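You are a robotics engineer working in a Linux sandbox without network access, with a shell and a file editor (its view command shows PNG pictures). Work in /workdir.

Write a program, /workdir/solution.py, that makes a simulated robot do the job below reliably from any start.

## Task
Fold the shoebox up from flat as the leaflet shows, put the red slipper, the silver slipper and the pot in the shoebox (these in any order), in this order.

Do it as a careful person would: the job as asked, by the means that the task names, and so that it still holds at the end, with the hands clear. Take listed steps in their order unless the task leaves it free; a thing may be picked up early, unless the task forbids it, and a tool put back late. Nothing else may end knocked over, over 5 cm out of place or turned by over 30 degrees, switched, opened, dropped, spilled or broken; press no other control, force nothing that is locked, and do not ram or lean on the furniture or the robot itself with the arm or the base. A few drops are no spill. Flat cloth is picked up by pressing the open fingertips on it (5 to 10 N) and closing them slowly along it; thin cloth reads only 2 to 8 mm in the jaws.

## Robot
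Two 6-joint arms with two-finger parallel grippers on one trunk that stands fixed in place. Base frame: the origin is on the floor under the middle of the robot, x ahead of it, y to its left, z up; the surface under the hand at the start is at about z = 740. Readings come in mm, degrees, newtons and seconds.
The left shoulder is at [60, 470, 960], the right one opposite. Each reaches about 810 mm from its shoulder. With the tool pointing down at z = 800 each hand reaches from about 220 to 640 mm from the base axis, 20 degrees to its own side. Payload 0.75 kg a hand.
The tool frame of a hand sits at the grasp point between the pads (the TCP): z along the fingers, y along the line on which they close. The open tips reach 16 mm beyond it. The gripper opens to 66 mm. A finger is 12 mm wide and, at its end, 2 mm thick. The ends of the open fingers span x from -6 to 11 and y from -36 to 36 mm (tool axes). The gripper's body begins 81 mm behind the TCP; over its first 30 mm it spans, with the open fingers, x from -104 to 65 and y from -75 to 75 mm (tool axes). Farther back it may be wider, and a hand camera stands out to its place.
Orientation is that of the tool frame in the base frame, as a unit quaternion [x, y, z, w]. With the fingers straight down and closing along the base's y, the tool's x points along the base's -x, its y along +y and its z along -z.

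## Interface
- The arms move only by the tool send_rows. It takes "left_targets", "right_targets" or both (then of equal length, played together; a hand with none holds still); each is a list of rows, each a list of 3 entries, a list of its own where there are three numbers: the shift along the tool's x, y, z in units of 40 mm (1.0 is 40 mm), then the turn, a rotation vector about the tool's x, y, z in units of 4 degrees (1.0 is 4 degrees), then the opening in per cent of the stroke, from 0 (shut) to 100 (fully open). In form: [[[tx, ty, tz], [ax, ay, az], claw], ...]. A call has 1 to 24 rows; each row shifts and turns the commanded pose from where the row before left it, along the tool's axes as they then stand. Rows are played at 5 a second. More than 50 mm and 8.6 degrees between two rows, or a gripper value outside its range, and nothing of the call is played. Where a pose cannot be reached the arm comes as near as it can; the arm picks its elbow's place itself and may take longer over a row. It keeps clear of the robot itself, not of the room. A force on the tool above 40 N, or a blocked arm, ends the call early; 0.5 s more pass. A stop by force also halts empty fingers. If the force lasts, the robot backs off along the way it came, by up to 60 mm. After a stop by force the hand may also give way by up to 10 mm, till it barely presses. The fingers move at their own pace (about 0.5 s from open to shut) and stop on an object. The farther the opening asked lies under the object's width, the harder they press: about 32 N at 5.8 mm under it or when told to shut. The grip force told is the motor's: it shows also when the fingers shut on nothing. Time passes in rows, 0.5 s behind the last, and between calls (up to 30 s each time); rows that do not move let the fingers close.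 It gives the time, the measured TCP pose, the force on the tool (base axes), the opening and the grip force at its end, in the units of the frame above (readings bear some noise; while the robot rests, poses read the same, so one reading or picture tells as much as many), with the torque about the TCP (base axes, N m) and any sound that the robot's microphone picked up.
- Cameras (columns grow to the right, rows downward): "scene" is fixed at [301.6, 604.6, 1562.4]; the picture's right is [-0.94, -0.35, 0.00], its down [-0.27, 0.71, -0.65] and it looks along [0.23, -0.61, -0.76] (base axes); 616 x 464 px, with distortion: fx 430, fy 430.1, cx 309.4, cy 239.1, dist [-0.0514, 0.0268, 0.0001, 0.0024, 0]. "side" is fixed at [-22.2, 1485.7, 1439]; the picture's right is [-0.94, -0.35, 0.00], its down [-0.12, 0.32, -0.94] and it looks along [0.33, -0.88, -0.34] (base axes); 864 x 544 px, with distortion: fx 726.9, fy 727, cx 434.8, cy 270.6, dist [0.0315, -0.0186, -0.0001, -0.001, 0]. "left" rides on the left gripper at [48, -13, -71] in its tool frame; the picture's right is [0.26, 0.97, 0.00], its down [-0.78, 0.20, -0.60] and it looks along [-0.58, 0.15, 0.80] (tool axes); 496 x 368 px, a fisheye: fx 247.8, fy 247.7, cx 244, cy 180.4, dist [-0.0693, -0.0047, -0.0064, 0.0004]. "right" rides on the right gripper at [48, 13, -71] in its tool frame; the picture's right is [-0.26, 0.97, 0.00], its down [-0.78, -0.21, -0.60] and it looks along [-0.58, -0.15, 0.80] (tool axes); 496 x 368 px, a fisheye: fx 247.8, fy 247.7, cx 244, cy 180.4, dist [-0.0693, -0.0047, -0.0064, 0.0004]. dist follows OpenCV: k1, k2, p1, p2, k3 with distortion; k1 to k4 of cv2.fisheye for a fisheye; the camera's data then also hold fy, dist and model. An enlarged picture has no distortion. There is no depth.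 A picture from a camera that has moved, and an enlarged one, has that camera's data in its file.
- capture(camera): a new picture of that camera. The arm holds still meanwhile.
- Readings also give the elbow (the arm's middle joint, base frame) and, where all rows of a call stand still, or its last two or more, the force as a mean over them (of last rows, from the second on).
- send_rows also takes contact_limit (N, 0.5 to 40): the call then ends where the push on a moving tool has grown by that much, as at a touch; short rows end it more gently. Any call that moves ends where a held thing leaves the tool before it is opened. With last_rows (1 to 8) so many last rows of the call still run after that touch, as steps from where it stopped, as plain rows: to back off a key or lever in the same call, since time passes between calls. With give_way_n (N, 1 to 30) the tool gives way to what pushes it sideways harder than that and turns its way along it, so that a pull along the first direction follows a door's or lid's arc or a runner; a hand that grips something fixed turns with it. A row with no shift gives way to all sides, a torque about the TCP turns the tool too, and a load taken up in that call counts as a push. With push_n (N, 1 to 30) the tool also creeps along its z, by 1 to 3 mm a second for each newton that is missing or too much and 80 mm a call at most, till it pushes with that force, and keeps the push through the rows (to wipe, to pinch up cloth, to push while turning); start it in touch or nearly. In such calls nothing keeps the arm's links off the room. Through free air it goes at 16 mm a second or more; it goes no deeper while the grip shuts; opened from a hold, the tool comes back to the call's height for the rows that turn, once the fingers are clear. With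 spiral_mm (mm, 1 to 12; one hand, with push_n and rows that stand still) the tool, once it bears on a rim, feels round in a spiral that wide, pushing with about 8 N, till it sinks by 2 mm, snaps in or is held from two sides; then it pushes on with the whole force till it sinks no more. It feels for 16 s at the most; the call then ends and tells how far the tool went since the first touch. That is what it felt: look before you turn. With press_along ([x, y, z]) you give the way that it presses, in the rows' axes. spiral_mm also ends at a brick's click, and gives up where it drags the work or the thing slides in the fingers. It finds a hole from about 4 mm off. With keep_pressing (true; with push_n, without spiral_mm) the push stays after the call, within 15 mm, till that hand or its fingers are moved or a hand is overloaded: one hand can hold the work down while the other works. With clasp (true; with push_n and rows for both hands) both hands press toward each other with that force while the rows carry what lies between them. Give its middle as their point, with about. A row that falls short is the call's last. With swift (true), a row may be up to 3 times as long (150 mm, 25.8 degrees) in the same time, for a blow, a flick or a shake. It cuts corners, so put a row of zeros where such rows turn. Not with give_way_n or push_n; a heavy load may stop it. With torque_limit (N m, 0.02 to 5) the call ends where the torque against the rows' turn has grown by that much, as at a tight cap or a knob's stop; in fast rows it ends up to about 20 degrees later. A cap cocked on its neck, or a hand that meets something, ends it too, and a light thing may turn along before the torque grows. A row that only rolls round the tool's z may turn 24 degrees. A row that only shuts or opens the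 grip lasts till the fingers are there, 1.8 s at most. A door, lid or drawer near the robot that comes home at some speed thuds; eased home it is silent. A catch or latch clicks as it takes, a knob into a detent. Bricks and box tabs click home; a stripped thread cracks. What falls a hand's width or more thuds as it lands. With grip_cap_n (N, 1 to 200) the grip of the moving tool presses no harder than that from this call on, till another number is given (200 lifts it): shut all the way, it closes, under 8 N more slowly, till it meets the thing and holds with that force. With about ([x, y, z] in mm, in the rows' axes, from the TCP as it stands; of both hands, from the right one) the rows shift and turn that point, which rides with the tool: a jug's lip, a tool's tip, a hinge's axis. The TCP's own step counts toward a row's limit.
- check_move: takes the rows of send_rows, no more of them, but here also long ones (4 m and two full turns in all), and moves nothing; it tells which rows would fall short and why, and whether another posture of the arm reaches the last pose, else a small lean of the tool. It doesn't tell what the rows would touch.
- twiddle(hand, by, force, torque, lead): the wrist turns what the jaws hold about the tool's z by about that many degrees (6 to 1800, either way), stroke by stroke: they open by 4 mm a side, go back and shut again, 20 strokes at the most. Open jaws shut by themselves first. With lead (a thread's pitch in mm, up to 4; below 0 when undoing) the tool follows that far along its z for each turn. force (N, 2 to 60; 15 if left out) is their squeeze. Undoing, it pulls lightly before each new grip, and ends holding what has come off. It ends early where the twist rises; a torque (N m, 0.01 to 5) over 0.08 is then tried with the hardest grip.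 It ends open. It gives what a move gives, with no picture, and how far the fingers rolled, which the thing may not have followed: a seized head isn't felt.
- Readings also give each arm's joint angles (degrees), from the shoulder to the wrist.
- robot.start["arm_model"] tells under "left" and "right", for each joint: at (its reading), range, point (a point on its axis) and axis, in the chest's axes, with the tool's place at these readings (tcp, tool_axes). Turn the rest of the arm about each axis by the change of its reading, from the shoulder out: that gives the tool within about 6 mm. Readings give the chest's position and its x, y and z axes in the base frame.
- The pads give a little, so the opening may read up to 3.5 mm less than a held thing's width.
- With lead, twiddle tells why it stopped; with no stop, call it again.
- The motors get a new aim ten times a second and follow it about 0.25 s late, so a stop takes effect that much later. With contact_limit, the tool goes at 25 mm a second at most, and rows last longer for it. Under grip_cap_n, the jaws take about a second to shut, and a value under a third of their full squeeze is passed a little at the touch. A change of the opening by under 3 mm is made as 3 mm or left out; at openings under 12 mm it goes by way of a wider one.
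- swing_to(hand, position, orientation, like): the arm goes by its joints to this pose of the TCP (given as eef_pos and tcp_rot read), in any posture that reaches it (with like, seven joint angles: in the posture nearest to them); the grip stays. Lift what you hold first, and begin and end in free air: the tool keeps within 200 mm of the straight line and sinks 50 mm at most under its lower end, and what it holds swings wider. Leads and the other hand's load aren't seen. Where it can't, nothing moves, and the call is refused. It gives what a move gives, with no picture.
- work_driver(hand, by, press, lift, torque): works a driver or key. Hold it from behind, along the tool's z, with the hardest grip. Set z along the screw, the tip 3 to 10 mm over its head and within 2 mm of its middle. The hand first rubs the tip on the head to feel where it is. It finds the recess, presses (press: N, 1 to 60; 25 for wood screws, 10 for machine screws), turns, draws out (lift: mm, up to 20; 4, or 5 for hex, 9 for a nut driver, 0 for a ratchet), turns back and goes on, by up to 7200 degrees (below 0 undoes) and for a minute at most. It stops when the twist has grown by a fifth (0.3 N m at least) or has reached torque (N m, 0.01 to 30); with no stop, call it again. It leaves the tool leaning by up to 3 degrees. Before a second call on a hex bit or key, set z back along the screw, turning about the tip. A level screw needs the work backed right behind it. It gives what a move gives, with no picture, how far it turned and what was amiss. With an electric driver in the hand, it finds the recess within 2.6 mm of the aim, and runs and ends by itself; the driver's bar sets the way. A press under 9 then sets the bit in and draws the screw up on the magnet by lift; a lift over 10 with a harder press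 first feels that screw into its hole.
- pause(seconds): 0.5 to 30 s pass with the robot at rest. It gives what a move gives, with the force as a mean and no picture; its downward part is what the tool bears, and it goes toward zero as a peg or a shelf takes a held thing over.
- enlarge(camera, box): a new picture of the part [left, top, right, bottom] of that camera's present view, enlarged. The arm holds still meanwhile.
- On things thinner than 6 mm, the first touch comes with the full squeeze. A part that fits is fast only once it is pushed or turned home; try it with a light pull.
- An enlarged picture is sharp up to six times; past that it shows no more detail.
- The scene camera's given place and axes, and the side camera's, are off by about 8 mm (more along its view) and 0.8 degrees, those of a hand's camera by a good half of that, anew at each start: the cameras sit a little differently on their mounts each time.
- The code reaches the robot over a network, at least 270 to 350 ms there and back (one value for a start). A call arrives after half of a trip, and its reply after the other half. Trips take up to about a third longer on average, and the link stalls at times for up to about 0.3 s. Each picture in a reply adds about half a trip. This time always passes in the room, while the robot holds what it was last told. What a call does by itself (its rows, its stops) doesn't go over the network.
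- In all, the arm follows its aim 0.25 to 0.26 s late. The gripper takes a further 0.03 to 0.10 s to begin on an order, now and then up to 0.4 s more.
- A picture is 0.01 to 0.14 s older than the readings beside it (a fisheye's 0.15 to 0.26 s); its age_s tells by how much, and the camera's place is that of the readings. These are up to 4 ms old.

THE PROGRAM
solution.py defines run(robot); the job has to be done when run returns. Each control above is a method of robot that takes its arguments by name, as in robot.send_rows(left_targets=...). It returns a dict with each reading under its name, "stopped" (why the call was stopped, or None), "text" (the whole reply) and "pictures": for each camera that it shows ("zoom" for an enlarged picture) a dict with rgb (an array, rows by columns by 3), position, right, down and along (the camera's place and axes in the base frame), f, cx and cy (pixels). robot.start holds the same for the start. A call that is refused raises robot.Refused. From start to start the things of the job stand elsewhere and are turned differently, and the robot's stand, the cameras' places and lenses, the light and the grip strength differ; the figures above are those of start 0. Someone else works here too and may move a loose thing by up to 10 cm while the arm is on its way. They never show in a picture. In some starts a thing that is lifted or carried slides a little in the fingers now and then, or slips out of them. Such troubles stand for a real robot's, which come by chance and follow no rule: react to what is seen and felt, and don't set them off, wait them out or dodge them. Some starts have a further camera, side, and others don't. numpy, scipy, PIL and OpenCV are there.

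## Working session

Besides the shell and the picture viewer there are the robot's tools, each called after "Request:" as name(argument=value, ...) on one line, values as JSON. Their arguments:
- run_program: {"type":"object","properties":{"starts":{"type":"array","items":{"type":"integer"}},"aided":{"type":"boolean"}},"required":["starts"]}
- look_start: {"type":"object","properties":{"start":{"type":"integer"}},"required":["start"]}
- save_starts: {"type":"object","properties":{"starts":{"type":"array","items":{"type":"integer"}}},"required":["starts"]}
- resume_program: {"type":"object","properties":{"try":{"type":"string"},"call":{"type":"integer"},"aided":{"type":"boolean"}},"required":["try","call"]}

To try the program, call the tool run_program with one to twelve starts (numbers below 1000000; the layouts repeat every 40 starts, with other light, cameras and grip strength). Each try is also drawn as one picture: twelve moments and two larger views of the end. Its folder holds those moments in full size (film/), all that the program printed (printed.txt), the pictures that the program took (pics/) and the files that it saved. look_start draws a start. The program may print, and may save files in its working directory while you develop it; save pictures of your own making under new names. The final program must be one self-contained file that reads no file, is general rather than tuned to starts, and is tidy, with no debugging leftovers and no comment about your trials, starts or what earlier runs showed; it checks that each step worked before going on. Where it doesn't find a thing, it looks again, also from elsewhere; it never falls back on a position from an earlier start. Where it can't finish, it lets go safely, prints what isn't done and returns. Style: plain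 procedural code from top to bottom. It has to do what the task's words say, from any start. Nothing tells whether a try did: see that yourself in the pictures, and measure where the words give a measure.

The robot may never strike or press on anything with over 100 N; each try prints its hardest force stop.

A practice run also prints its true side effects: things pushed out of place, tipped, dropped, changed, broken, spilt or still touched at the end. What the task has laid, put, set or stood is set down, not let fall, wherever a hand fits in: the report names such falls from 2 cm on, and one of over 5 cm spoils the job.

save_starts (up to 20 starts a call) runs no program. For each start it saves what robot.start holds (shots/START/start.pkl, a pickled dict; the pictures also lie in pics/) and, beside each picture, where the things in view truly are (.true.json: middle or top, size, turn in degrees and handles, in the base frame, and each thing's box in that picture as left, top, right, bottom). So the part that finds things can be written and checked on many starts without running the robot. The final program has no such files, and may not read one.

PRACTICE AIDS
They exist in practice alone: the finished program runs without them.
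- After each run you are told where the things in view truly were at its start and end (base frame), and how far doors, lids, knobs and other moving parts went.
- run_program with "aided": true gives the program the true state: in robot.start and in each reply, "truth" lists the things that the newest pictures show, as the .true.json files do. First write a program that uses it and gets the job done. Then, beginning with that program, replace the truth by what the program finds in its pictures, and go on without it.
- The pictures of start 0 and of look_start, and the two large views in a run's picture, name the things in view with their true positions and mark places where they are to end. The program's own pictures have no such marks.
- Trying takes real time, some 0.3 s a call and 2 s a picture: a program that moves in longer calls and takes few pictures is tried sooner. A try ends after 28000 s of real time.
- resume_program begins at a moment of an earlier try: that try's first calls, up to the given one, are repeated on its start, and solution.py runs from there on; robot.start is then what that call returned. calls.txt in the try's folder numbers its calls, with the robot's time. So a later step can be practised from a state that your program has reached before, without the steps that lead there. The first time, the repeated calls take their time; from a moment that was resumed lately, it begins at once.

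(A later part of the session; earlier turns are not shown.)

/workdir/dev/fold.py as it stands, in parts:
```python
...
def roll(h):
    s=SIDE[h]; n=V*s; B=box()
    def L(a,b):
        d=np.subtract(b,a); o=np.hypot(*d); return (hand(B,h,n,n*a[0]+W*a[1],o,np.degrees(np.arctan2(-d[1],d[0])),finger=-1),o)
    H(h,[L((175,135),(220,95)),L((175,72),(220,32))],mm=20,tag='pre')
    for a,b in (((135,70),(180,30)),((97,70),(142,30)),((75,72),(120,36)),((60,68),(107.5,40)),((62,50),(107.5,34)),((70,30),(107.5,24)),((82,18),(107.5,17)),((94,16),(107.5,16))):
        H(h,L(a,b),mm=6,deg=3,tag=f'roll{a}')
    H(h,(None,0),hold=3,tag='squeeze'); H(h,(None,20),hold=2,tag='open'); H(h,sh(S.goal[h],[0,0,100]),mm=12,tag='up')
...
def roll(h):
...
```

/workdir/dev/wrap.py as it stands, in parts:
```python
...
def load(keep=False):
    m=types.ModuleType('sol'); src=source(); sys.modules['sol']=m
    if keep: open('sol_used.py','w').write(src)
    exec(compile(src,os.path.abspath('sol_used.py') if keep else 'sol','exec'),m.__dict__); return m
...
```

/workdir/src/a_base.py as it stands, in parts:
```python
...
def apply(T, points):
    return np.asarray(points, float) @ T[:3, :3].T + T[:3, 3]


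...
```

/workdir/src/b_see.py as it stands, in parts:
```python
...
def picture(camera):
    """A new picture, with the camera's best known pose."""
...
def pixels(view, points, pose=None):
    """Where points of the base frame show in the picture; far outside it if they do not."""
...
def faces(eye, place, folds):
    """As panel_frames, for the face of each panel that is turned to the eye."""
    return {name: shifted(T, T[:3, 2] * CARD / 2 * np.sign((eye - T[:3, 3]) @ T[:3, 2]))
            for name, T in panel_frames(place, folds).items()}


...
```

```bash
cd /workdir; for s in 0 2 8 10 12 13 17 24 33 37 39 29; do echo == $s; grep -E '^(FIT|<|PRINT)' runs/033_start$s/log.txt | tail -3 | cut -c1-420; done
```

```text
== 0
FIT 16 [0.4 0.3 0.5 0.9 0.5 0.5 0.6 0.6 0.5 0.8 0.4 0.9 1.3 0.8 0.7 0.5] [466.4 -13.  -11.5] [-0.3 -0.1 -0.2  2.1  2.4  0.7  9.7  1.7  1.3  0.2  0.3 -0.1  2.4  5.9 -2.8 -0.3 -0.1 -0. ] [ 0.5  0.4 -0.5 -1.9 -2.3 -1.4 -9.7 -1.7 -0.4 -0.5 -0.1  0.1  9.4  0.7 -0.4 -0.1 -0.2 -0.1]
FIT 16 [0.4 0.3 0.5 0.9 0.5 0.5 0.6 0.6 0.5 0.8 0.4 0.9 1.3 0.8 0.7 0.5] [466.4 -13.  -11.5] [-0.3 -0.1 -0.2  2.1  2.4  0.7  9.7  1.7  1.3  0.2  0.3 -0.1  2.4  5.9 -2.8 -0.3 -0.1 -0. ] [ 0.5  0.4 -0.5 -1.9 -2.3 -1.4 -9.7 -1.7 -0.4 -0.5 -0.1  0.1  9.4  0.7 -0.4 -0.1 -0.2 -0.1]
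< calibrate @43 ->  est [466.4 -13.  -11.5] [466 -9 -11.1] 
== 2
FIT 16 [0.3 0.7 0.3 0.6 0.6 0.7 0.9 0.7 0.4 0.6 0.3 0.5 0.4 0.4 0.8 0.4] [349.   27.8  11.8] [-0.4  0.1  0.2  2.6 -1.2  2.1  6.   0.8  1.2  0.2  0.1  0.  -5.1  2.6 -2.1  0.4 -0.5 -0.1] [ 0.2  0.2 -0.3 -1.3 -2.1 -0.8 -6.  -0.8  0.3 -0.2  0.  -0.  -4.2 -2.1  5.9  0.5  0.1 -0. ]
FIT 16 [0.3 0.7 0.3 0.6 0.6 0.7 0.9 0.7 0.4 0.6 0.3 0.5 0.4 0.4 0.8 0.4] [349.   27.8  11.8] [-0.4  0.1  0.2  2.6 -1.2  2.1  6.   0.8  1.2  0.2  0.1  0.  -5.1  2.6 -2.1  0.4 -0.5 -0.1] [ 0.2  0.2 -0.3 -1.3 -2.1 -0.8 -6.  -0.8  0.3 -0.2  0.  -0.  -4.2 -2.1  5.9  0.5  0.1 -0. ]
< calibrate @43 ->  est [349.   27.8  11.8] [344 32 12.0] 
== 8
FIT 16 [0.4 0.6 0.5 0.8 0.8 0.5 0.6 0.6 1.5 0.5 0.7 0.3 0.5 0.8 0.6 0.8] [434.2 -38.7  26.7] [-0.2  0.1 -0.3  1.4  0.8 -1.3  4.  -0.6  0.1  0.2  0.1 -0.   5.  -0.8 -6.6  0.1 -0.1  0.1] [ 0.2 -0.1  0.2 -1.3 -1.   2.1 -4.   0.6  0.7 -0.1 -0.1  0.   0.7 -1.9 -3.8  0.3 -0.3  0.1]
FIT 16 [0.4 0.6 0.5 0.8 0.8 0.5 0.6 0.6 1.5 0.5 0.7 0.3 0.5 0.8 0.6 0.8] [434.2 -38.7  26.7] [-0.2  0.1 -0.3  1.4  0.8 -1.3  4.  -0.6  0.1  0.2  0.1 -0.   5.  -0.8 -6.6  0.1 -0.1  0.1] [ 0.2 -0.1  0.2 -1.3 -1.   2.1 -4.   0.6  0.7 -0.1 -0.1  0.   0.7 -1.9 -3.8  0.3 -0.3  0.1]
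< calibrate @43 ->  est [434.2 -38.7  26.7] [434 -37 26.8] 
== 10
FIT 16 [0.6 0.6 0.2 0.7 0.6 0.2 0.6 1.  0.3 0.6 0.5 0.5 0.5 0.6 0.6 0.4] [ 403.6 -115.3    7.7] [-0.7 -0.1  0.1  2.9  0.5 -2.1 -0.5  4.3  1.   0.2 -0.   0.2  2.8 -1.8 -1.7  0.4 -0.1  0.1] [-0.9 -0.   0.3  4.4 -0.5 -1.2  0.5 -4.3  1.4 -0.3 -0.2 -0.2  1.8  1.6  1.1 -0.8 -0.2 -0.1]
FIT 16 [0.6 0.6 0.2 0.7 0.6 0.2 0.6 1.  0.3 0.6 0.5 0.5 0.5 0.6 0.6 0.4] [ 403.6 -115.3    7.7] [-0.7 -0.1  0.1  2.9  0.5 -2.1 -0.5  4.3  1.   0.2 -0.   0.2  2.8 -1.8 -1.7  0.4 -0.1  0.1] [-0.9 -0.   0.3  4.4 -0.5 -1.2  0.5 -4.3  1.4 -0.3 -0.2 -0.2  1.8  1.6  1.1 -0.8 -0.2 -0.1]
< calibrate @43 ->  est [ 403.6 -115.3    7.7] [407 -117 7.7] 
== 12
FIT 16 [0.7 0.6 0.5 1.5 0.6 1.2 0.5 0.7 0.6 0.3 0.5 0.3 0.6 0.6 0.3 0.5] [379.1 -82.4  30.3] [-0.4  0.   0.1  0.8  0.5 -2.1  0.5  2.3  0.7  0.1  0.1  0.2 -0.4  2.7  1.5  0.4 -0.1  0.1] [-0.4 -0.   0.3  3.3 -1.5  0.9 -0.5 -2.3  1.3 -0.3 -0.2 -0.2 -9.4 -3.5  6.9  0.5 -0.2  0.1]
FIT 16 [0.7 0.6 0.5 1.5 0.6 1.2 0.5 0.7 0.6 0.3 0.5 0.3 0.6 0.6 0.3 0.5] [379.1 -82.4  30.3] [-0.4  0.   0.1  0.8  0.5 -2.1  0.5  2.3  0.7  0.1  0.1  0.2 -0.4  2.7  1.5  0.4 -0.1  0.1] [-0.4 -0.   0.3  3.3 -1.5  0.9 -0.5 -2.3  1.3 -0.3 -0.2 -0.2 -9.4 -3.5  6.9  0.5 -0.2  0.1]
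< calibrate @43 ->  est [379.1 -82.4  30.3] [380 -85 29.8] 
== 13
FIT 16 [0.3 0.7 0.5 1.  0.6 0.7 0.6 0.7 0.5 0.4 0.4 0.3 0.7 0.6 0.4 0.4] [335.9 -48.7  33.8] [ 0.4  0.4 -0.2 -1.8  0.7 -0.6  2.9 -4.7 -0.9  0.1  0.  -0.2  2.3  6.  -3.6 -0.1 -0.2  0. ] [ 1.1  0.2  0.2 -4.8 -0.8 -2.5 -2.9  4.7  0.1 -0.3 -0.3  0.2 -2.5  0.4  2.3  0.   0.2 -0.1]
FIT 16 [0.3 0.7 0.5 1.  0.6 0.7 0.6 0.7 0.5 0.4 0.4 0.3 0.7 0.6 0.4 0.4] [335.9 -48.7  33.8] [ 0.4  0.4 -0.2 -1.8  0.7 -0.6  2.9 -4.7 -0.9  0.1  0.  -0.2  2.3  6.  -3.6 -0.1 -0.2  0. ] [ 1.1  0.2  0.2 -4.8 -0.8 -2.5 -2.9  4.7  0.1 -0.3 -0.3  0.2 -2.5  0.4  2.3  0.   0.2 -0.1]
< calibrate @43 ->  est [335.9 -48.7  33.8] [333 -46 34.0] 
== 17
FIT 16 [0.3 0.6 0.4 0.7 0.3 0.3 0.7 0.5 0.6 1.2 9.3 0.5 0.6 0.6 0.9 0.3] [278.4  48.5  -5. ] [ 0.4  0.2  0.1 -1.8 -1.1 -1.4 -5.6 -1.1  0.8  0.4  0.1 -0.  -0.   3.3 -1.   0.1 -0.3  0.1] [-0.2 -0.2  0.6  0.7  1.2 -3.   5.6  1.1  0.8 -0.3  0.   0.   2.6 -1.1 -0.8  0.  -0.3 -0.2]
FIT 15 [0.3 0.6 0.4 0.7 0.3 0.3 0.7 0.5 0.7 1.1 0.3 0.5 0.5 0.7 0.3] [278.4  49.   -5. ] [ 0.4  0.2  0.1 -1.8 -1.1 -1.4 -5.5 -0.7  0.8  0.3  0.1 -0.  -0.   3.3 -1.   0.1 -0.3  0.1] [-0.2  0.   0.2  0.8  1.4 -3.   5.5  0.7  0.6 -0.3  0.   0.   2.3 -1.  -1.6  0.  -0.2 -0.2]
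< calibrate @43 ->  est [278.4  49.   -5. ] [280 46 174.9] 
== 24
FIT 16 [0.8 0.7 0.3 0.6 0.4 0.6 0.3 0.5 0.3 0.9 0.3 0.7 0.5 0.7 0.7 0.5] [479.  -88.8   1.1] [ 0.1  0.1 -0.  -0.4 -0.7 -0.1  0.9 -0.3  0.1  0.4 -0.1 -0.1 -1.6  1.2 -1.7 -0.2  0.1  0. ] [ 0.2  0.3 -0.1 -0.3 -1.3  0.3 -0.9  0.3  0.3 -0.4 -0.   0.1 -4.4  0.3  3.9 -0.6 -0.3  0. ]
FIT 16 [0.8 0.7 0.3 0.6 0.4 0.6 0.3 0.5 0.3 0.9 0.3 0.7 0.5 0.7 0.7 0.5] [479.  -88.8   1.1] [ 0.1  0.1 -0.  -0.4 -0.7 -0.1  0.9 -0.3  0.1  0.4 -0.1 -0.1 -1.6  1.2 -1.7 -0.2  0.1  0. ] [ 0.2  0.3 -0.1 -0.3 -1.3  0.3 -0.9  0.3  0.3 -0.4 -0.   0.1 -4.4  0.3  3.9 -0.6 -0.3  0. ]
< calibrate @43 ->  est [479.  -88.8   1.1] [475 -89 1.1] 
== 33
FIT 15 [0.6 0.8 0.2 0.4 0.5 0.5 0.6 0.5 0.9 0.3 0.5 0.5 1.  0.9 0.6] [409.9 -48.3   6.1] [ 0.3  0.1  0.  -2.6  1.1  0.3 -1.  -2.1  0.6  0.1  0.3 -0.1  4.7 -1.1 -0.7  0.  -0.  -0. ] [ 0.2 -0.1 -0.2  0.9 -0.  -2.3  1.   2.1  0.5 -0.2  0.2  0.1 -2.1 -0.4 -3.7 -0.2 -0.3 -0.1]
FIT 15 [0.6 0.8 0.2 0.4 0.5 0.5 0.6 0.5 0.9 0.3 0.5 0.5 1.  0.9 0.6] [409.9 -48.3   6.1] [ 0.3  0.1  0.  -2.6  1.1  0.3 -1.  -2.1  0.6  0.1  0.3 -0.1  4.7 -1.1 -0.7  0.  -0.  -0. ] [ 0.2 -0.1 -0.2  0.9 -0.  -2.3  1.   2.1  0.5 -0.2  0.2  0.1 -2.1 -0.4 -3.7 -0.2 -0.3 -0.1]
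< calibrate @43 ->  est [409.9 -48.3   6.1] [410 -52 5.8] 
== 37
FIT 16 [0.7 0.4 0.5 0.6 0.6 0.5 0.6 0.6 0.4 0.7 0.5 0.9 0.9 0.5 0.6 0.2] [436.8 -11.9 -19.6] [ 0.3  0.   0.  -1.6 -0.5  0.4 -1.  -1.   1.   0.2  0.2 -0.1  2.9  4.7 -3.4  0.3  0.2 -0. ] [ 0.2  0.   0.2  0.1 -1.7  0.1  1.   1.   0.2 -0.1  0.   0.1  0.3  3.8  4.9  0.1 -0.5  0. ]
FIT 16 [0.7 0.4 0.5 0.6 0.6 0.5 0.6 0.6 0.4 0.7 0.5 0.9 0.9 0.5 0.6 0.2] [436.8 -11.9 -19.6] [ 0.3  0.   0.  -1.6 -0.5  0.4 -1.  -1.   1.   0.2  0.2 -0.1  2.9  4.7 -3.4  0.3  0.2 -0. ] [ 0.2  0.   0.2  0.1 -1.7  0.1  1.   1.   0.2 -0.1  0.   0.1  0.3  3.8  4.9  0.1 -0.5  0. ]
< calibrate @43 ->  est [436.8 -11.9 -19.6] [434 -14 -20.0] 
== 39
FIT 16 [0.7 0.6 0.4 0.5 0.4 0.5 0.4 0.6 0.6 0.7 0.6 0.9 1.3 0.6 0.9 0.7] [404.1 -17.4  -1.2] [ 0.3  0.1 -0.3 -1.5  3.   2.6 -1.4 -2.7  0.1  0.1  0.3 -0.1  3.8  2.8 -0.1 -0.2 -0.3 -0.1] [ 0.1 -0.   0.1 -0.9  1.9 -0.3  1.4  2.7  0.2 -0.3  0.1  0.1 -5.2  0.6  0.9 -0.  -0.1 -0. ]
FIT 16 [0.7 0.6 0.4 0.5 0.4 0.5 0.4 0.6 0.6 0.7 0.6 0.9 1.3 0.6 0.9 0.7] [404.1 -17.4  -1.2] [ 0.3  0.1 -0.3 -1.5  3.   2.6 -1.4 -2.7  0.1  0.1  0.3 -0.1  3.8  2.8 -0.1 -0.2 -0.3 -0.1] [ 0.1 -0.   0.1 -0.9  1.9 -0.3  1.4  2.7  0.2 -0.3  0.1  0.1 -5.2  0.6  0.9 -0.  -0.1 -0. ]
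< calibrate @43 ->  est [404.1 -17.4  -1.2] [411 -17 -1.3] 
== 29
FIT 9 [0.5 0.6 0.5 0.7 0.8 0.8 1.  0.4 1.1] [259.9 -17.3  -9.9] [-0.8 -0.   0.2  2.5 -0.7  0.6  0.1  1.2  0.6  0.2  0.1 -0.  -3.   1.6 -1.1  0.  -0.4  0. ] [-0.7  0.1  0.3  1.   0.4  1.  -0.  -0.   0.   0.2  0.4 -0.6  0.   0.  -0.  -0.6 -0.2  0.8]
FIT 11 [0.4 0.5 0.5 0.6 0.6 0.7 0.6 0.4 1.  6.5 1.1] [254.  -19.5 -10.9] [ 0.   0.2 -0.1  2.4 -0.7  0.5  0.   3.7  0.8  0.3  0.1 -0.1 -3.3  1.5 -0.2  0.  -0.4 -0. ] [-0.4  0.1 -0.6  3.4  2.4  3.2  4.  -1.5 -0.5  0.1  0.   0.1 -0.5 -1.6 -0.4  0.6  0.1  0.2]
FIT 15 [ 0.5  0.5  0.5  0.6  0.6  0.7  0.6  0.5  1.   7.1  1.4 13.   0.4  1.   1.8] [253.5 -19.4 -10.4] [-0.2  0.2 -0.1  2.4 -0.7  0.6 -2.6  3.8  0.8  0.3  0.1  0.1 -3.2  1.5 -0.1  0.  -0.4 -0. ] [-0.5  0.4 -0.2  3.2  1.5  2.6  2.6 -3.8  1.3 -0.2  0.2 -0.1 -0.5 -1.9 -0.5  0.3  0.2  0.1]
```

```bash
cd /workdir; cat dev/fold.py; cat dev/lib3.py
```

```text
from lib3 import *
U=np.array([1.,0,0]); V=np.array([0,1.,0]); W=np.array([0,0,1.])
def hand(B,h,n,p,o=66,tilt=0,lean=0,finger=1):
    """closing along n (outward, box axes); tilt: outer finger lower; lean: top toward the own shoulder; p: place of the outer (1) or inner (-1) tip"""
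    side=V*SIDE[h] if abs(n[0])>.5 else -U
    z=-(W*cd(lean)+side*sd(lean)); y=n*cd(tilt)+z*sd(tilt); z=z*cd(tilt)-n*sd(tilt)
    f=1 if np.cross(y,z)@side>0 else -1
    return tipP(B,p,z,y*f,finger*f,o)
def outer(h,B,n):
    a,b=tip(h,B,1),tip(h,B,-1); return (a,b) if a@n>b@n else (b,a)
def lift(h,n,edge,off,name,span=57,tilt=4,lean=0):
    B=box(); N=B[:3,:3]@n; F=np.array([0,0,-6.]); z0=9*sd(lean)
    def L(d,z): return hand(B,h,n,n*d+off+W*(z+z0),66,tilt,lean)
    def rep(): p=outer(h,box(),n)[0]; log(f"      {p@n-edge:.1f} z{p[2]:.1f} o{S.r[h+'_opening']:.0f} A"+'/'.join(f'{now(k):.1f}' for k in name)+';'); return p[2]
    def engage(c):
        H(h,[(L(edge+7,6),66,Z)],mm=12,quiet=True,grip_cap_n=200); H(h,[L(edge+6,0),(None,None,F),(L(edge-2,0),None,F-N*8),(L(edge-1,0),None,F)],mm=2.5,quiet=True)
        H(h,(None,0),hold=4,grip_cap_n=c,quiet=True); return rep()
    held=lambda:S.r[h+'_opening']>18 and outer(h,B,n)[0]@n>edge-12
    travel(h,L(edge+7,40),z=90)
    for k in range(4):
        z=engage(2); H(h,(None,None,Z),quiet=True); H(h,L(edge-1,.3),mm=.1,ramp=8,quiet=True)
        for zz in (1.5,3,4.5,6):
            if rep()>z+2.8 or not held(): break
            H(h,L(edge-1,zz),mm=.5,quiet=True)
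        H(h,(None,66),hold=2,grip_cap_n=200,quiet=True); rep(); log('#')
        engage(5); H(h,(None,None,Z),quiet=True); H(h,L(edge-1,.3),mm=.1,ramp=8,quiet=True); rep()
        H(h,[L(edge-1-z*z/span/2-z*.15,z) for z in (2,4,7,10,14,18,22)],mm=2,quiet=True); rep()
        if S.r[h+'_opening']>6: return True
        H(h,(None,66),hold=2,grip_cap_n=200,tag='lost'); H(h,L(edge+8,25),quiet=True)
    return False
def wall(h,su,name,v=45,top=150):
    s=SIDE[h]; n=U*su; off=V*s*v
    if now(name)>15:
        B=box(); T=hand(B,h,n,n*(76+57*cd(now(name))+8)+off+W*8,45); travel(h,T,45,z=90); H(h,T,mm=15,quiet=True)
    elif not lift(h,n,133.2,off,[name]): return False
    B=box(); o=max(20,S.r[h+'_opening']-2)
    def L(t):
        if t<84: z=np.interp(t,[30,45,60,84],[25,31,35,41]); d=57*cd(t)-.1*(57*sd(t)-z)
        else: z=1+42*sd(t)-cd(t); d=42*cd(t)+sd(t)
        lean=np.interp(t,[30,80],[0,20]); oo=np.interp(t,[30,90,120],[o,o,8])
        return (hand(B,h,n,n*(76+d-2)+off+W*(z+9*sd(lean)),oo,0,lean),oo)
    for t0,t1 in ((35,60),(60,90),(90,130),(130,top)): H(h,[L(x) for x in np.linspace(t0,t1,7)],mm=8,tag=f'arc{t1:.0f}',grip_cap_n=200)
    H(h,(None,None,[0,0,-10]),tag='press')
    H(h,[(None,None,Z)]+[L(x) for x in np.linspace(top,85,6)]+[sh(L(85)[0],B[:3,:3]@n*12),sh(L(85)[0],B[:3,:3]@n*12+[0,0,50])],mm=12,tag='back')
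    return True

def ear(h,su,top=157,r=48,z=40):
    s=SIDE[h]; B=box()
    def L(p,out=0,z=z):
        a=np.radians(p)*su*s; R=rz(a)
        return tipP(B,np.array([su*76,s*103.4,z])+R@[su*out,s*r,0],DOWN,R@[su*s,0,0],0)
    travel(h,L(0,9),44,z=90); H(h,L(0,9),mm=15,quiet=True); H(h,(None,0),hold=2,grip_cap_n=200,tag='pinch')
    for t0,t1 in ((0,80),(80,top)): H(h,[L(x,1) for x in np.linspace(t0,t1,9)],mm=10,deg=8,tag=f'ear{t1:.0f}')
    H(h,[L(x,1) for x in np.linspace(top,92,8)]+[(None,20),(None,20),L(92,1,80)],mm=14,deg=8,tag='back')
def end1(h):
    s=SIDE[h]; n=V*s; k=h[0].upper(); names=[k+'OW',k+'WT',k+'IW']
    if not lift(h,n,223,U*0,names,span=90): return False
    B=box(); o=max(20,S.r[h+'_opening']-2)
    def L(d,z): return (hand(B,h,n,n*d+W*z,o),o)
    for seg in (((212,32),(204,42),(194,50)),((180,54),(165,54),(150,52)),((135,48),(120,45),(108,42))): H(h,[L(*x) for x in seg],mm=5,tag='raise',grip_cap_n=200)
    H(h,[L(140,40),L(215,40),L(215,100)],mm=15,tag='back')
def end2(h):
    s=SIDE[h]; n=V*s; B=box()
    def L(a,b):
        d=np.subtract(b,a); o=np.hypot(*d); return (hand(B,h,n,n*a[0]+W*a[1],o,np.degrees(np.arctan2(-d[1],d[0])),finger=-1),o)
    T,o=L((205,58),(248,34)); travel(h,T,o,z=130); H(h,T,mm=15,tag='pre')
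    for a,b in (((150,68),(193,44)),((105,68),(148,44)),((65,66),(108,42)),((68,38),(107,30)),((82,22),(107,18)),((94,18),(107,18))):
        H(h,L(a,b),mm=5,deg=3,tag=f'roll{a}')
    H(h,(None,0),hold=3,tag='squeeze'); H(h,(None,20),hold=2,tag='open'); H(h,sh(S.goal[h],[0,0,100]),mm=12,tag='up')
def raise_end(h,top=88):
    s=SIDE[h]; n=V*s; B=box(); o=max(20,S.r[h+'_opening']-2)
    def L(t):
        z=np.interp(t,[30,45,60,84],[25,30,33,35]); d=59*cd(t)-.1*(59*sd(t)-z); oo=np.interp(t,[30,90],[o,12])
        return (hand(B,h,n,n*(164+d)+W*z,oo),oo)
    H(h,[L(x) for x in np.linspace(35,84,7)],mm=8,tag='stand',grip_cap_n=200)
    def C(t,o=0): return (hand(B,h,n,n*(107+57*cd(t))+W*(35+57*sd(t)),0),o)
    H(h,C(0),hold=2,tag='pinch')
    for t0,t1 in ((0,30),(30,60),(60,top)): H(h,[C(x) for x in np.linspace(t0,t1,4)],mm=6,tag=f'carry{t1}')
    H(h,[C(x) for x in np.linspace(top,50,4)]+[(None,30),(None,30),sh(C(50)[0],[0,0,45])],mm=10,tag='free')
def roll(h):
    s=SIDE[h]; n=V*s; B=box()
    def L(a,b):
        d=np.subtract(b,a); o=np.hypot(*d); return (hand(B,h,n,n*a[0]+W*a[1],o,np.degrees(np.arctan2(-d[1],d[0])),finger=-1),o)
    H(h,[L((175,135),(220,95)),L((175,72),(220,32))],mm=20,tag='pre')
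    for a,b in (((135,70),(180,30)),((97,70),(142,30)),((75,72),(120,36)),((60,68),(107.5,40)),((62,50),(107.5,34)),((70,30),(107.5,24)),((82,18),(107.5,17)),((94,16),(107.5,16))):
        H(h,L(a,b),mm=6,deg=3,tag=f'roll{a}')
    H(h,(None,0),hold=3,tag='squeeze'); H(h,(None,20),hold=2,tag='open'); H(h,sh(S.goal[h],[0,0,100]),mm=12,tag='up')
def crease(h,su,tops=(150,156,162),v=55,F=12):
    s=SIDE[h]; n=U*su; off=V*s*v; B=box()
    def L(t): return (hand(B,h,n,n*(76+44*cd(t)+sd(t))+off+W*(1+44*sd(t)-cd(t)+3),4,0,20),4)
    T=sh(L(75)[0],B[:3,:3]@n*8); travel(h,T,4,z=100); H(h,T,mm=15,quiet=True); t0=75
    for top in tops:
        H(h,[L(x) for x in np.linspace(t0,top,8)],mm=10,tag=f'arc{top}'); H(h,(None,None,[0,0,-F]),tag='press')
        H(h,[(None,None,Z)]+[L(x) for x in np.linspace(top,75,6)],mm=12,tag='back')
    H(h,[sh(L(75)[0],B[:3,:3]@n*5),sh(L(75)[0],B[:3,:3]@n*5+[0,0,50])],mm=12,quiet=True)
def ear(h,su,top=160,r=50,z=40):
    s=SIDE[h]; B=box(); a0=now(h[0].upper()+'FB'[su>0]+'E')
    def L(p,out=0,z=z,turn=None):
        R=rz(np.radians(p)*su*s); Q=R if turn is None else rz(np.radians(turn)*su*s)
        return tipP(B,np.array([su*76,s*103.4,z])+R@[su*out,s*r,0],DOWN,Q@[su*s,0,0],0)
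    T=L(a0,turn=max(a0,-15)); travel(h,T,50,z=90); H(h,T,mm=15,quiet=True); H(h,(L(max(a0,-15)),0),hold=2,mm=8,grip_cap_n=200,tag='pinch')
    for t0,t1 in ((0,80),(80,top)): H(h,[L(x,1) for x in np.linspace(t0,t1,9)],mm=10,deg=8,tag=f'ear{t1:.0f}')
    H(h,[L(x,1) for x in np.linspace(top,100,7)]+[(L(92),24),(None,24),L(92,1,80)],mm=14,deg=8,tag='back')
def raise_end(h,top=88):
    s=SIDE[h]; n=V*s; B=box(); o=max(20,S.r[h+'_opening']-2)
    H(h,[(hand(B,h,n,n*d+W*z,o),o) for d,z in ((212,32),(204,42),(194,48))],mm=5,tag='break',grip_cap_n=200)
    H(h,[(hand(B,h,n,n*d+W*z,oo),oo) for d,z,oo in ((182,44,35),(172,40,25),(167,36,14))],mm=8,tag='stand')
    def C(t,o=0): return (hand(B,h,n,n*(106+57*cd(t))+W*(36+57*sd(t)),0),o)
    H(h,C(0),hold=2,tag='pinch')
    for t0,t1 in ((0,45),(45,top)): H(h,[C(x) for x in np.linspace(t0,t1,5)],mm=6,tag=f'carry{t1}')
    H(h,[C(x) for x in np.linspace(top,50,4)]+[(None,30),(None,30),sh(C(50)[0],[0,0,45])],mm=10,tag='free')
def roll(h):
    s=SIDE[h]; n=V*s; B=box()
    def L(a,b):
        d=np.subtract(b,a); o=np.hypot(*d); return (hand(B,h,n,n*a[0]+W*a[1],o,np.degrees(np.arctan2(-d[1],d[0])),finger=-1),o)
    H(h,[L((175,135),(220,95)),L((175,72),(220,32))],mm=20,tag='pre')
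    for a,b in (((135,74),(180,30)),((97,74),(142,30)),((75,74),(120,36)),((62,66),(108.5,38)),((64,50),(108.5,32)),((70,34),(108,24)),((82,20),(107.5,18)),((94,16),(107.5,16))):
        r=H(h,L(a,b),mm=6,deg=3,tag=f'roll{a}')
        if r['stopped'] or np.linalg.norm(here(h)[:3,3]-S.goal[h][:3,3])>12: return
    H(h,(None,0),hold=3,tag='squeeze'); H(h,(None,20),hold=2,tag='open'); H(h,sh(S.goal[h],[0,0,100]),mm=12,tag='up')
from lib0 import *
from kin import *
from vis0 import delta
from lib1 import CAL39,HS,ftrue,itrue,sd,cd,tipP,variant
from lib2 import box,now,OTHER
KP=np.array([210,330,300,85,85,15.])
def qmeas(h): return ik(h,pose(S.r,h),six(S.r[h+'_joint angles']))
def here(h): return ftrue(h,qmeas(h))
def tip(h,B,finger=0): return (np.linalg.inv(B)@here(h)@[0,finger*S.r[h+'_opening']/2,16,1])[:3]
def grav(h,q):
    def U(q):
        T,S,E,W=fk(h,q,True); return (0.8*(S[2]+E[2])/2+0.7*(E[2]+W[2])/2+0.9*(W[2]+T[2,2]*80-T[2,0]*8))*9.81e-3
    u=U(q); return -np.array([(U(q+np.eye(6)[j]*1e-4)-u)/1e-4 for j in range(6)])
def lag(h,q,z):
    g=grav(h,q)
    return np.radians(np.array([0,-.19,-.09,-.69,-.64,0])*g+[0,0,0,0,-.1,-.1]+z*(np.array([.16,.63,.39,.16,.2,.24])+np.array([0,.07,0,.2,.19,0])*abs(g)))
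def save():
    REC[-1]['st']=pickle.dumps({k:getattr(S,k) for k in ('cal','z','qd','goal','cmd','grip','F')}); pickle.dump(REC,open('rec.pkl','wb'))
def start(robot,cal=None,resume=None):
    init(robot,resume)
    if resume:
        e=[x for x in REC if 'st' in x][-1]
        for k,v in pickle.loads(e['st']).items(): setattr(S,k,v)
        S.pics=pickle.load(open(resume[0]+'/pics.pkl','rb'))
    else:
        S.pics=robot.start['pictures']
        S.cal=cal or {h:np.zeros(12) for h in HS}; S.z={h:np.zeros(6) for h in HS}; S.qd={}; S.goal={}; S.F={h:np.zeros(3) for h in HS}
        for h in HS:
            T=P([300,300*SIDE[h],1000],y=[SIDE[h],0,0]); r=call('swing_to',hand=h,position=list(T[:3,3]),orientation=list(Rot.from_matrix(T[:3,:3]).as_quat())); S.cmd[h]=T; rec('swing',r)
            S.qd[h]=qmeas(h); S.goal[h]=here(h)
        save()
    pickle.dump(S.pics,open('pics.pkl','wb'))
def move(left=None,right=None,mm=25,deg=6,tag='',hold=0,quiet=False,ramp=0,**k):
    """waypoints: T or (T,opening[,force]) or a list of them"""
    paths={}
    for h,w in (('left',left),('right',right)):
        if w is None: continue
        if not isinstance(w,list): w=[w]
        p=[];A=S.goal[h]; o=S.grip[h]*.66; F=S.F[h]
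        for x in w:
            B,o1,F1=(x+(None,))[:3] if isinstance(x,tuple) else (x,None,None)
            B=A if B is None else B; o1=o if o1 is None else o1; F1=F if F1 is None else np.array(F1,float)
            st=steps(A,B,mm,deg)
            n=int(np.linalg.norm(F1-F)/6)
            if len(st)<n: st=steps(A,B,max(1e-3,np.linalg.norm(B[:3,3]-A[:3,3])/n),deg); st+=[B]*(n-len(st))
            p+=[(T,o+(o1-o)*(i+1)/len(st),F+(F1-F)*(i+1)/len(st)) for i,T in enumerate(st)]; A=B; o=o1; F=F1
        paths[h]=p; S.goal[h]=A; S.grip[h]=o/.66; S.F[h]=F
    n=max(map(len,paths.values()))+hold
    cmds={}
    for h,p in paths.items():
        p+=[p[-1]]*(n-len(p)); cmds[h]=[]; far=max(reach(h,x[0]) for x in p)
        if far>585: log('FAR',h,round(far))
        if ramp:
            z1=.8*np.clip((itrue(h,p[min(5,len(p)-1)][0],S.qd[h])-S.qd[h])/np.radians(.06),-1,1); z0=S.z[h]; q=S.qd[h]
            for i in range(1,ramp+1): S.z[h]=z0+(z1-z0)*i/ramp; cmds[h].append((fk(h,q+lag(h,q,S.z[h])),p[0][1]))
        for T,o,F in p:
            q=itrue(h,T,S.qd[h]); S.z[h]=np.clip(S.z[h]+(q-S.qd[h])/np.radians(.06),-1,1); S.qd[h]=q
            cmds[h].append((fk(h,q+lag(h,q,S.z[h])+(jac(h,q,(0,0,16))[:3].T@F/KP if F.any() else 0)),o))
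    out={h:[] for h in cmds}; last=dict(S.cmd)
    for i in range(n+ramp):
        m=max(len(steps(last[h],cmds[h][i][0],45,8)) for h in cmds)
        for h in cmds:
            A,(B,o)=last[h],cmds[h][i]; d=B[:3,3]-A[:3,3]; w=Rot.from_matrix(B[:3,:3]@A[:3,:3].T).as_rotvec()
            for j in range(1,m+1):
                T=np.eye(4); T[:3,3]=A[:3,3]+d*j/m; T[:3,:3]=Rot.from_rotvec(w*j/m).as_matrix()@A[:3,:3]; out[h].append((T,o))
            last[h]=B
    n=len(next(iter(out.values())))
    for i in range(0,n,24):
        a={}
        for h,p in out.items():
            rows=[]
            for B,o in p[i:i+24]: rows.append(row(S.cmd[h],B,np.clip(o/.66,0,100))); S.cmd[h]=B
            a[h+'_targets']=rows
        r=call('send_rows',**a,**k); rec('rows',r,tag)
        far=[l for l in r['text'].split('\n') if 'out of reach' in l]
        if far: log(far)
        if r['stopped'] or far:
            for h in out: S.cmd[h]=pose(r,h); S.qd[h]=qmeas(h); S.goal[h]=here(h); S.F[h]=np.zeros(3)
            break
    s=f"#{S.n} {tag}"
    for h in out:
        M=here(h); e=M[:3,3]-S.goal[h][:3,3]
        s+=f" {h[0].upper()}{e.round(0)} F{np.array(r.get(h+'_mean force',r[h+'_force'])).round(0)} o{r[h+'_opening']:.0f}"
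    if not quiet or r['stopped']: log(s.replace('. ',' ').replace('.]',']'),tr(r).replace('box','').replace(', 741',''),'STOP '+str(r['stopped'])[:90] if r['stopped'] else '',r.get('sound',''))
    save(); return r
def H(h,w,**k): return move(**{h:w},**k)
DOWN=[0,0,-1]; Z=np.zeros(3)
def travel(h,T,o=66,z=130):
    A=S.goal[h]; up=lambda T:sh(T,[0,0,max(0,756+z-T[2,3])])
    H(h,[up(A),(up(T),o)],mm=40,deg=8,quiet=True)
def park(h): travel(h,P([300,340*SIDE[h],950],y=[SIDE[h],0,0]))
def pinP(h,B,u,v,z,lean):
    s=SIDE[h]; return tipP(B,[u,v,z],[0,-s*sd(lean),-cd(lean)],[-s,0,0],0)
def pin(h,u,v,o=60,lean=25,F=15):
    B=box(); travel(h,pinP(h,B,u,v,70,lean),o); H(h,pinP(h,B,u,v,15,lean),mm=15,quiet=True); H(h,[pinP(h,B,u,v,2,lean),(None,None,[0,0,-F])],mm=5,tag='pin')
def unpin(h): H(h,[(None,None,Z),sh(S.goal[h],[0,0,15]),sh(S.goal[h],[0,0,90])],mm=15,quiet=True)
def pinP(h,B,u,v,z,lean):
    s=SIDE[h]; return tipP(B,[u,v,z],[0,-s*sd(lean),-cd(lean)],[s,0,0],0)
def boxT(x,y,a):
    B=np.eye(4); B[:3,:3]=rz(np.radians(a)); B[:3,3]=[x,y,740]; return B
def drag(x,y,a,F=10):
    B=box(); E=boxT(x,y,a); L=lambda B,z:{h:pinP(h,B,0,SIDE[h]*130,z,10) for h in HS}
    move(**{h:(T,30) for h,T in L(B,100).items()},mm=40,deg=8,quiet=True); move(**L(B,15),mm=20,quiet=True)
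    move(**{h:[T,(None,None,[0,0,-F])] for h,T in L(B,2).items()},mm=5,tag='press')
    move(**L(E,2),mm=8,deg=2,tag='drag')
    move(**{h:[(None,None,Z),T,sh(T,[0,0,80])] for h,T in L(E,15).items()},mm=15,tag='off')
def swing(h,T,o=None):
    q=itrue(h,T,np.radians([50,30,100,0,45,0])); S.z[h]=np.clip((q-S.qd[h])/np.radians(.5),-1,1); C=fk(h,q+lag(h,q,S.z[h]))
    r=call('swing_to',hand=h,position=list(map(float,C[:3,3])),orientation=list(map(float,Rot.from_matrix(C[:3,:3]).as_quat())),like=list(map(float,np.insert(np.degrees(q),2,0))))
    S.cmd[h]=C; S.qd[h]=q; S.goal[h]=T; rec('swing',r); save()
    e=here(h)[:3,3]-T[:3,3]
    if np.linalg.norm(e)>5 or r['stopped']: log('swing err',e,r['stopped'])
def travel(h,T,o=66,z=130):
    A=S.goal[h]; up=lambda T:sh(T,[0,0,max(0,756+z-T[2,3])])
    H(h,(up(A),o),mm=30,deg=8,quiet=True); swing(h,up(T))
```

```bash
cd /workdir; grep -v FIT runs/033_start29/log.txt | cut -c1-150 | head -60; grep FIT runs/033_start29/log.txt | cut -c1-130; ls runs/033_start29 | head -80 | tr '\n' ' '
```

```text
#1 2s begin:667 swin [258_-19_-9.9]  
#2 4s begin:667 swin   
> calibrate() @2 [258 -19 -9.9] 
> find_blank() @2 [258 -19 -9.9] 
#3 4s find_blank:579 capt   
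#4 6s find_blank:582 swin   
#5 6s find_blank:583 capt   
#6 9s find_blank:584 swin   
#7 11s find_blank:582 swin   
#8 11s find_blank:583 capt   
#9 13s find_blank:584 swin   
< find_blank @9 ->   [258 -19 -9.9] 
#10 16s calibrate:636 swin   
#11 16s calibrate:637 capt   
#12 18s calibrate:636 swin   
#13 18s calibrate:637 capt   
#14 21s calibrate:636 swin   
#15 21s calibrate:637 capt   
#16 24s calibrate:636 swin   
#17 24s calibrate:637 capt   
#18 28s calibrate:636 swin   
#19 28s calibrate:637 capt   
#20 31s calibrate:636 swin   
#21 31s calibrate:637 capt   
#22 34s calibrate:636 swin   
#23 34s calibrate:637 capt   
#24 36s calibrate:636 swin   
#25 36s calibrate:637 capt   
#26 40s calibrate:643 swin   
#27 42s calibrate:636 swin   
#28 42s calibrate:637 capt   
#29 45s calibrate:636 swin   
#30 45s calibrate:637 capt   
#31 48s calibrate:636 swin   
#32 48s calibrate:637 capt   
#33 50s calibrate:636 swin   
#34 50s calibrate:637 capt   
#35 55s calibrate:636 swin   
#36 55s calibrate:637 capt   
#37 58s calibrate:636 swin   
#38 58s calibrate:637 capt   
#39 61s calibrate:636 swin   
#40 61s calibrate:637 capt   
#41 63s calibrate:636 swin   
#42 63s calibrate:637 capt   
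#43 66s calibrate:643 swin   
> find_blank() @43 [258 -19 -9.9] 
#44 66s find_blank:579 capt   
#45 70s find_blank:582 swin   
#46 70s find_blank:583 capt   
#47 72s find_blank:584 swin   
#48 74s find_blank:582 swin   
#49 74s find_blank:583 capt   
#50 76s find_blank:584 swin   
< find_blank @50 ->  est [253.4 -19.3 -10.4] [258 -19 -9.9] 
#51 79s calibrate:636 swin   
#52 79s calibrate:637 capt   
#53 81s calibrate:636 swin   
#54 81s calibrate:637 capt   
#55 84s calibrate:636 swin   
FIT 1 [1.2] [260.1 -15.9  -9.8] [-0.1 -0.2 -0.2  1.2 -0.4  0.7 -0.1 -0.1  0.  -0.2  0.2  0.5 -0.1 -0.1 -0.   0.4 -0.5 -0.6] [0. 0.
FIT 3 [0.3 0.4 0.3] [259.7 -17.1 -10.3] [-0.5 -0.   0.1  2.  -0.5  0.8  0.3  1.   0.6  0.1  0.3 -0.1 -2.9  1.5 -1.3  0.2 -0.4 -0. 
FIT 9 [0.4 0.5 0.5 0.8 0.8 0.3 1.2 0.5 1.1] [259.9 -17.4 -10. ] [-0.8 -0.   0.2  2.4 -0.7  0.7  0.1  1.3  0.7  0.2  0.1 -0.  -3.1 
FIT 11 [0.3 0.5 0.3 0.7 0.6 0.3 0.7 0.5 1.  7.  1.3] [254.6 -19.4 -11. ] [ 0.   0.2 -0.1  2.3 -0.8  0.5  0.3  3.7  1.2  0.3  0.1 -
FIT 15 [ 0.4  0.4  0.3  0.6  0.5  0.3  0.6  0.5  1.   7.9  1.5 13.6  0.4  1.1  1.7] [253.4 -19.3 -10.4] [-0.1  0.2 -0.1  2.4 -0.8 
FIT 1 [1.5] [260.1 -15.9  -9.7] [-0.  -0.1 -0.1  1.1 -0.2  0.6 -0.1 -0.1 -0.  -0.2  0.1  0.6 -0.1 -0.1  0.   0.4 -0.4 -0.6] [0. 0.
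FIT 3 [0.2 0.4 0.4] [253.8 -21.  -10.6] [ 0.   0.1  0.   2.3 -0.5  0.7  0.   0.   0.5  0.1  0.1 -0.  -4.   1.3 -2.3  0.  -0.2 -0. 
FIT 9 [0.4 0.6 0.7 0.9 0.7 0.5 1.3 0.5 1.3] [254.1 -21.1 -10.1] [-0.2  0.1  0.1  2.6 -0.6  0.7 -0.1  0.2  0.6  0.2 -0.   0.2 -3.8 
FIT 11 [0.3 0.6 0.5 0.6 0.6 0.4 0.4 0.4 3.5 1.3 3.5] [251.9 -24.6 -10.8] [ 0.2  0.2 -0.1  2.5 -0.7  0.6 -1.5 -0.3  0.9  0.4  0.1  
FIT 16 [ 0.2  0.7  0.5  0.6  0.6  0.4  0.4  0.4  3.5  1.9  3.6 24.   5.2  2.3  6.9 10.4] [250.7 -21.5 -11. ] [ 0.2  0.2 -0.1  2.4 
FIT 1 [0.6] [260.1 -15.9  -9.8] [-0.1 -0.1 -0.2  1.2 -0.4  0.7 -0.1 -0.1 -0.  -0.2  0.1  0.4 -0.1 -0.1  0.   0.4 -0.5 -0.5] [0. 0.
FIT 3 [0.5 0.5 0.3] [259.8 -17.  -10.4] [-0.4 -0.   0.1  1.9 -0.5  0.7  0.2  1.   0.5  0.   0.2 -0.  -2.9  1.6 -1.   0.2 -0.5 -0. 
FIT 9 [0.5 0.6 0.5 0.7 0.8 0.8 1.  0.4 1.1] [259.9 -17.3  -9.9] [-0.8 -0.   0.2  2.5 -0.7  0.6  0.1  1.2  0.6  0.2  0.1 -0.  -3.  
FIT 11 [0.4 0.5 0.5 0.6 0.6 0.7 0.6 0.4 1.  6.5 1.1] [254.  -19.5 -10.9] [ 0.   0.2 -0.1  2.4 -0.7  0.5  0.   3.7  0.8  0.3  0.1 -
FIT 15 [ 0.5  0.5  0.5  0.6  0.6  0.7  0.6  0.5  1.   7.1  1.4 13.   0.4  1.   1.8] [253.5 -19.4 -10.4] [-0.2  0.2 -0.1  2.4 -0.7 
calls.txt film film.png log.txt pics printed.txt shot_0003.pkl shot_0005.pkl shot_0008.pkl shot_0011.pkl shot_0013.pkl shot_0015.pkl shot_0017.pkl shot_0019.pkl shot_0021.pkl shot_0023.pkl shot_0025.pkl shot_0028.pkl shot_0030.pkl shot_0032.pkl shot_0034.pkl shot_0036.pkl shot_0038.pkl shot_0040.pkl shot_0042.pkl shot_0044.pkl shot_0046.pkl shot_0049.pkl shot_0052.pkl shot_0054.pkl shot_0056.pkl shot_0058.pkl shot_0060.pkl shot_0062.pkl shot_0064.pkl shot_0066.pkl shot_0069.pkl shot_0071.pkl shot_0073.pkl shot_0075.pkl shot_0077.pkl shot_0079.pkl shot_0081.pkl shot_0083.pkl shot_0085.pkl shot_0087.pkl shot_0090.pkl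 shot_0093.pkl shot_0095.pkl shot_0097.pkl shot_0099.pkl shot_0101.pkl shot_0103.pkl shot_0105.pkl shot_0107.pkl shot_0110.pkl shot_0112.pkl shot_0114.pkl shot_0116.pkl shot_0118.pkl shot_0120.pkl shot_0122.pkl shot_0124.pkl sol_used.py solution.py state_0002.pkl state_0009.pkl state_0043.pkl state_0050.pkl state_0084.pkl state_0091.pkl 
```

```bash
cd /workdir; cat tools/mont.py; cat > tools/ov.py <<'E'
import sys; sys.path.insert(0,'/workdir/dev')
import wrap,pickle,numpy as np,cv2,types
m=wrap.load()
class Fake:
    Refused=Exception
    def __init__(s,pic,cam): s.pic=pic; s.cam=cam
    def capture(s,camera): return {'pictures':{camera:s.pic}}
def shot(run,n,state=None):
    d=pickle.load(open(f'/workdir/runs/{run}/shot_{n:04d}.pkl','rb')); vars(m.S).update(pickle.loads(d['S']) if state is None else pickle.load(open(f'/workdir/runs/{run}/state_{state:04d}.pkl','rb')))
    m.S.robot=Fake(d['pic'],d['camera']); v=m.picture(d['camera']); return v,d
def draw(v,place,folds,im=None,k=2,col=(0,255,0),pose=None):
    if im is None: im=cv2.resize(v.lens['rgb'][...,::-1].copy(),None,fx=k,fy=k,interpolation=cv2.INTER_CUBIC)
    pose=v.pose if pose is None else pose
    for name,T in m.faces(pose[:3,3],place,folds).items():
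        o=m.PANELS[name].outline
        for a,b in zip(o,np.roll(o,-1,0)):
            p=m.pixels(v,m.apply(T,np.linspace(a,b,14)),pose); p=p[p[:,0]>-900]
            if len(p)>1: cv2.polylines(im,[np.round(((p+.5)*k-.5)*16).astype(np.int32)],False,col,1,cv2.LINE_AA,4)
    return im
def dot(im,v,P,k=2,col=(0,0,255),r=3):
    for p in m.pixels(v,np.atleast_2d(np.array(P,float))): cv2.circle(im,tuple(np.round((p+.5)*k-.5).astype(int)),r,col,1,cv2.LINE_AA)
def mont(ims,cols,w=None,out='/workdir/view/m.png'):
    if w: ims=[cv2.resize(i,(w,int(i.shape[0]*w/i.shape[1])),interpolation=cv2.INTER_AREA) for i in ims]
    H=max(i.shape[0] for i in ims); Wd=max(i.shape[1] for i in ims); rows=-(-len(ims)//cols); M=np.zeros((rows*H,cols*Wd,3),np.uint8)
    for k,i in enumerate(ims): M[k//cols*H:k//cols*H+i.shape[0],k%cols*Wd:k%cols*Wd+i.shape[1]]=i
    cv2.imwrite(out,M)
E
cat > /tmp/t.py <<'E'
import sys; sys.path.insert(0,'/workdir/tools')
from ov import *
ims=[]
for n in range(28,43,2):
    v,d=shot('033_start29',n,43); ims.append(draw(v,m.S.place,m.S.folds))
mont(ims,4,420)
E
python3 /tmp/t.py
```

```text
import sys, numpy as np
from PIL import Image, ImageDraw
def mont(files, out, cols=4, w=None, labels=None):
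    ims=[Image.open(f).convert('RGB') if isinstance(f,str) else Image.fromarray(f) for f in files]
    if w: ims=[i.resize((w,int(i.height*w/i.width)),Image.LANCZOS) for i in ims]
    W=max(i.width for i in ims);H=max(i.height for i in ims)
    rows=(len(ims)+cols-1)//cols
    M=Image.new('RGB',(W*cols,H*rows))
    for k,i in enumerate(ims):
        M.paste(i,((k%cols)*W,(k//cols)*H))
        d=ImageDraw.Draw(M); t=labels[k] if labels else (files[k][-28:] if isinstance(files[k],str) else str(k))
        d.rectangle([(k%cols)*W,(k//cols)*H,(k%cols)*W+6*len(t)+4,(k//cols)*H+12],fill=(0,0,0))
        d.text(((k%cols)*W+2,(k//cols)*H),t,fill=(255,255,0))
    M.save(out)
if __name__=='__main__':
    mont(sys.argv[4:],sys.argv[1],int(sys.argv[2]),int(sys.argv[3]) or None)
```

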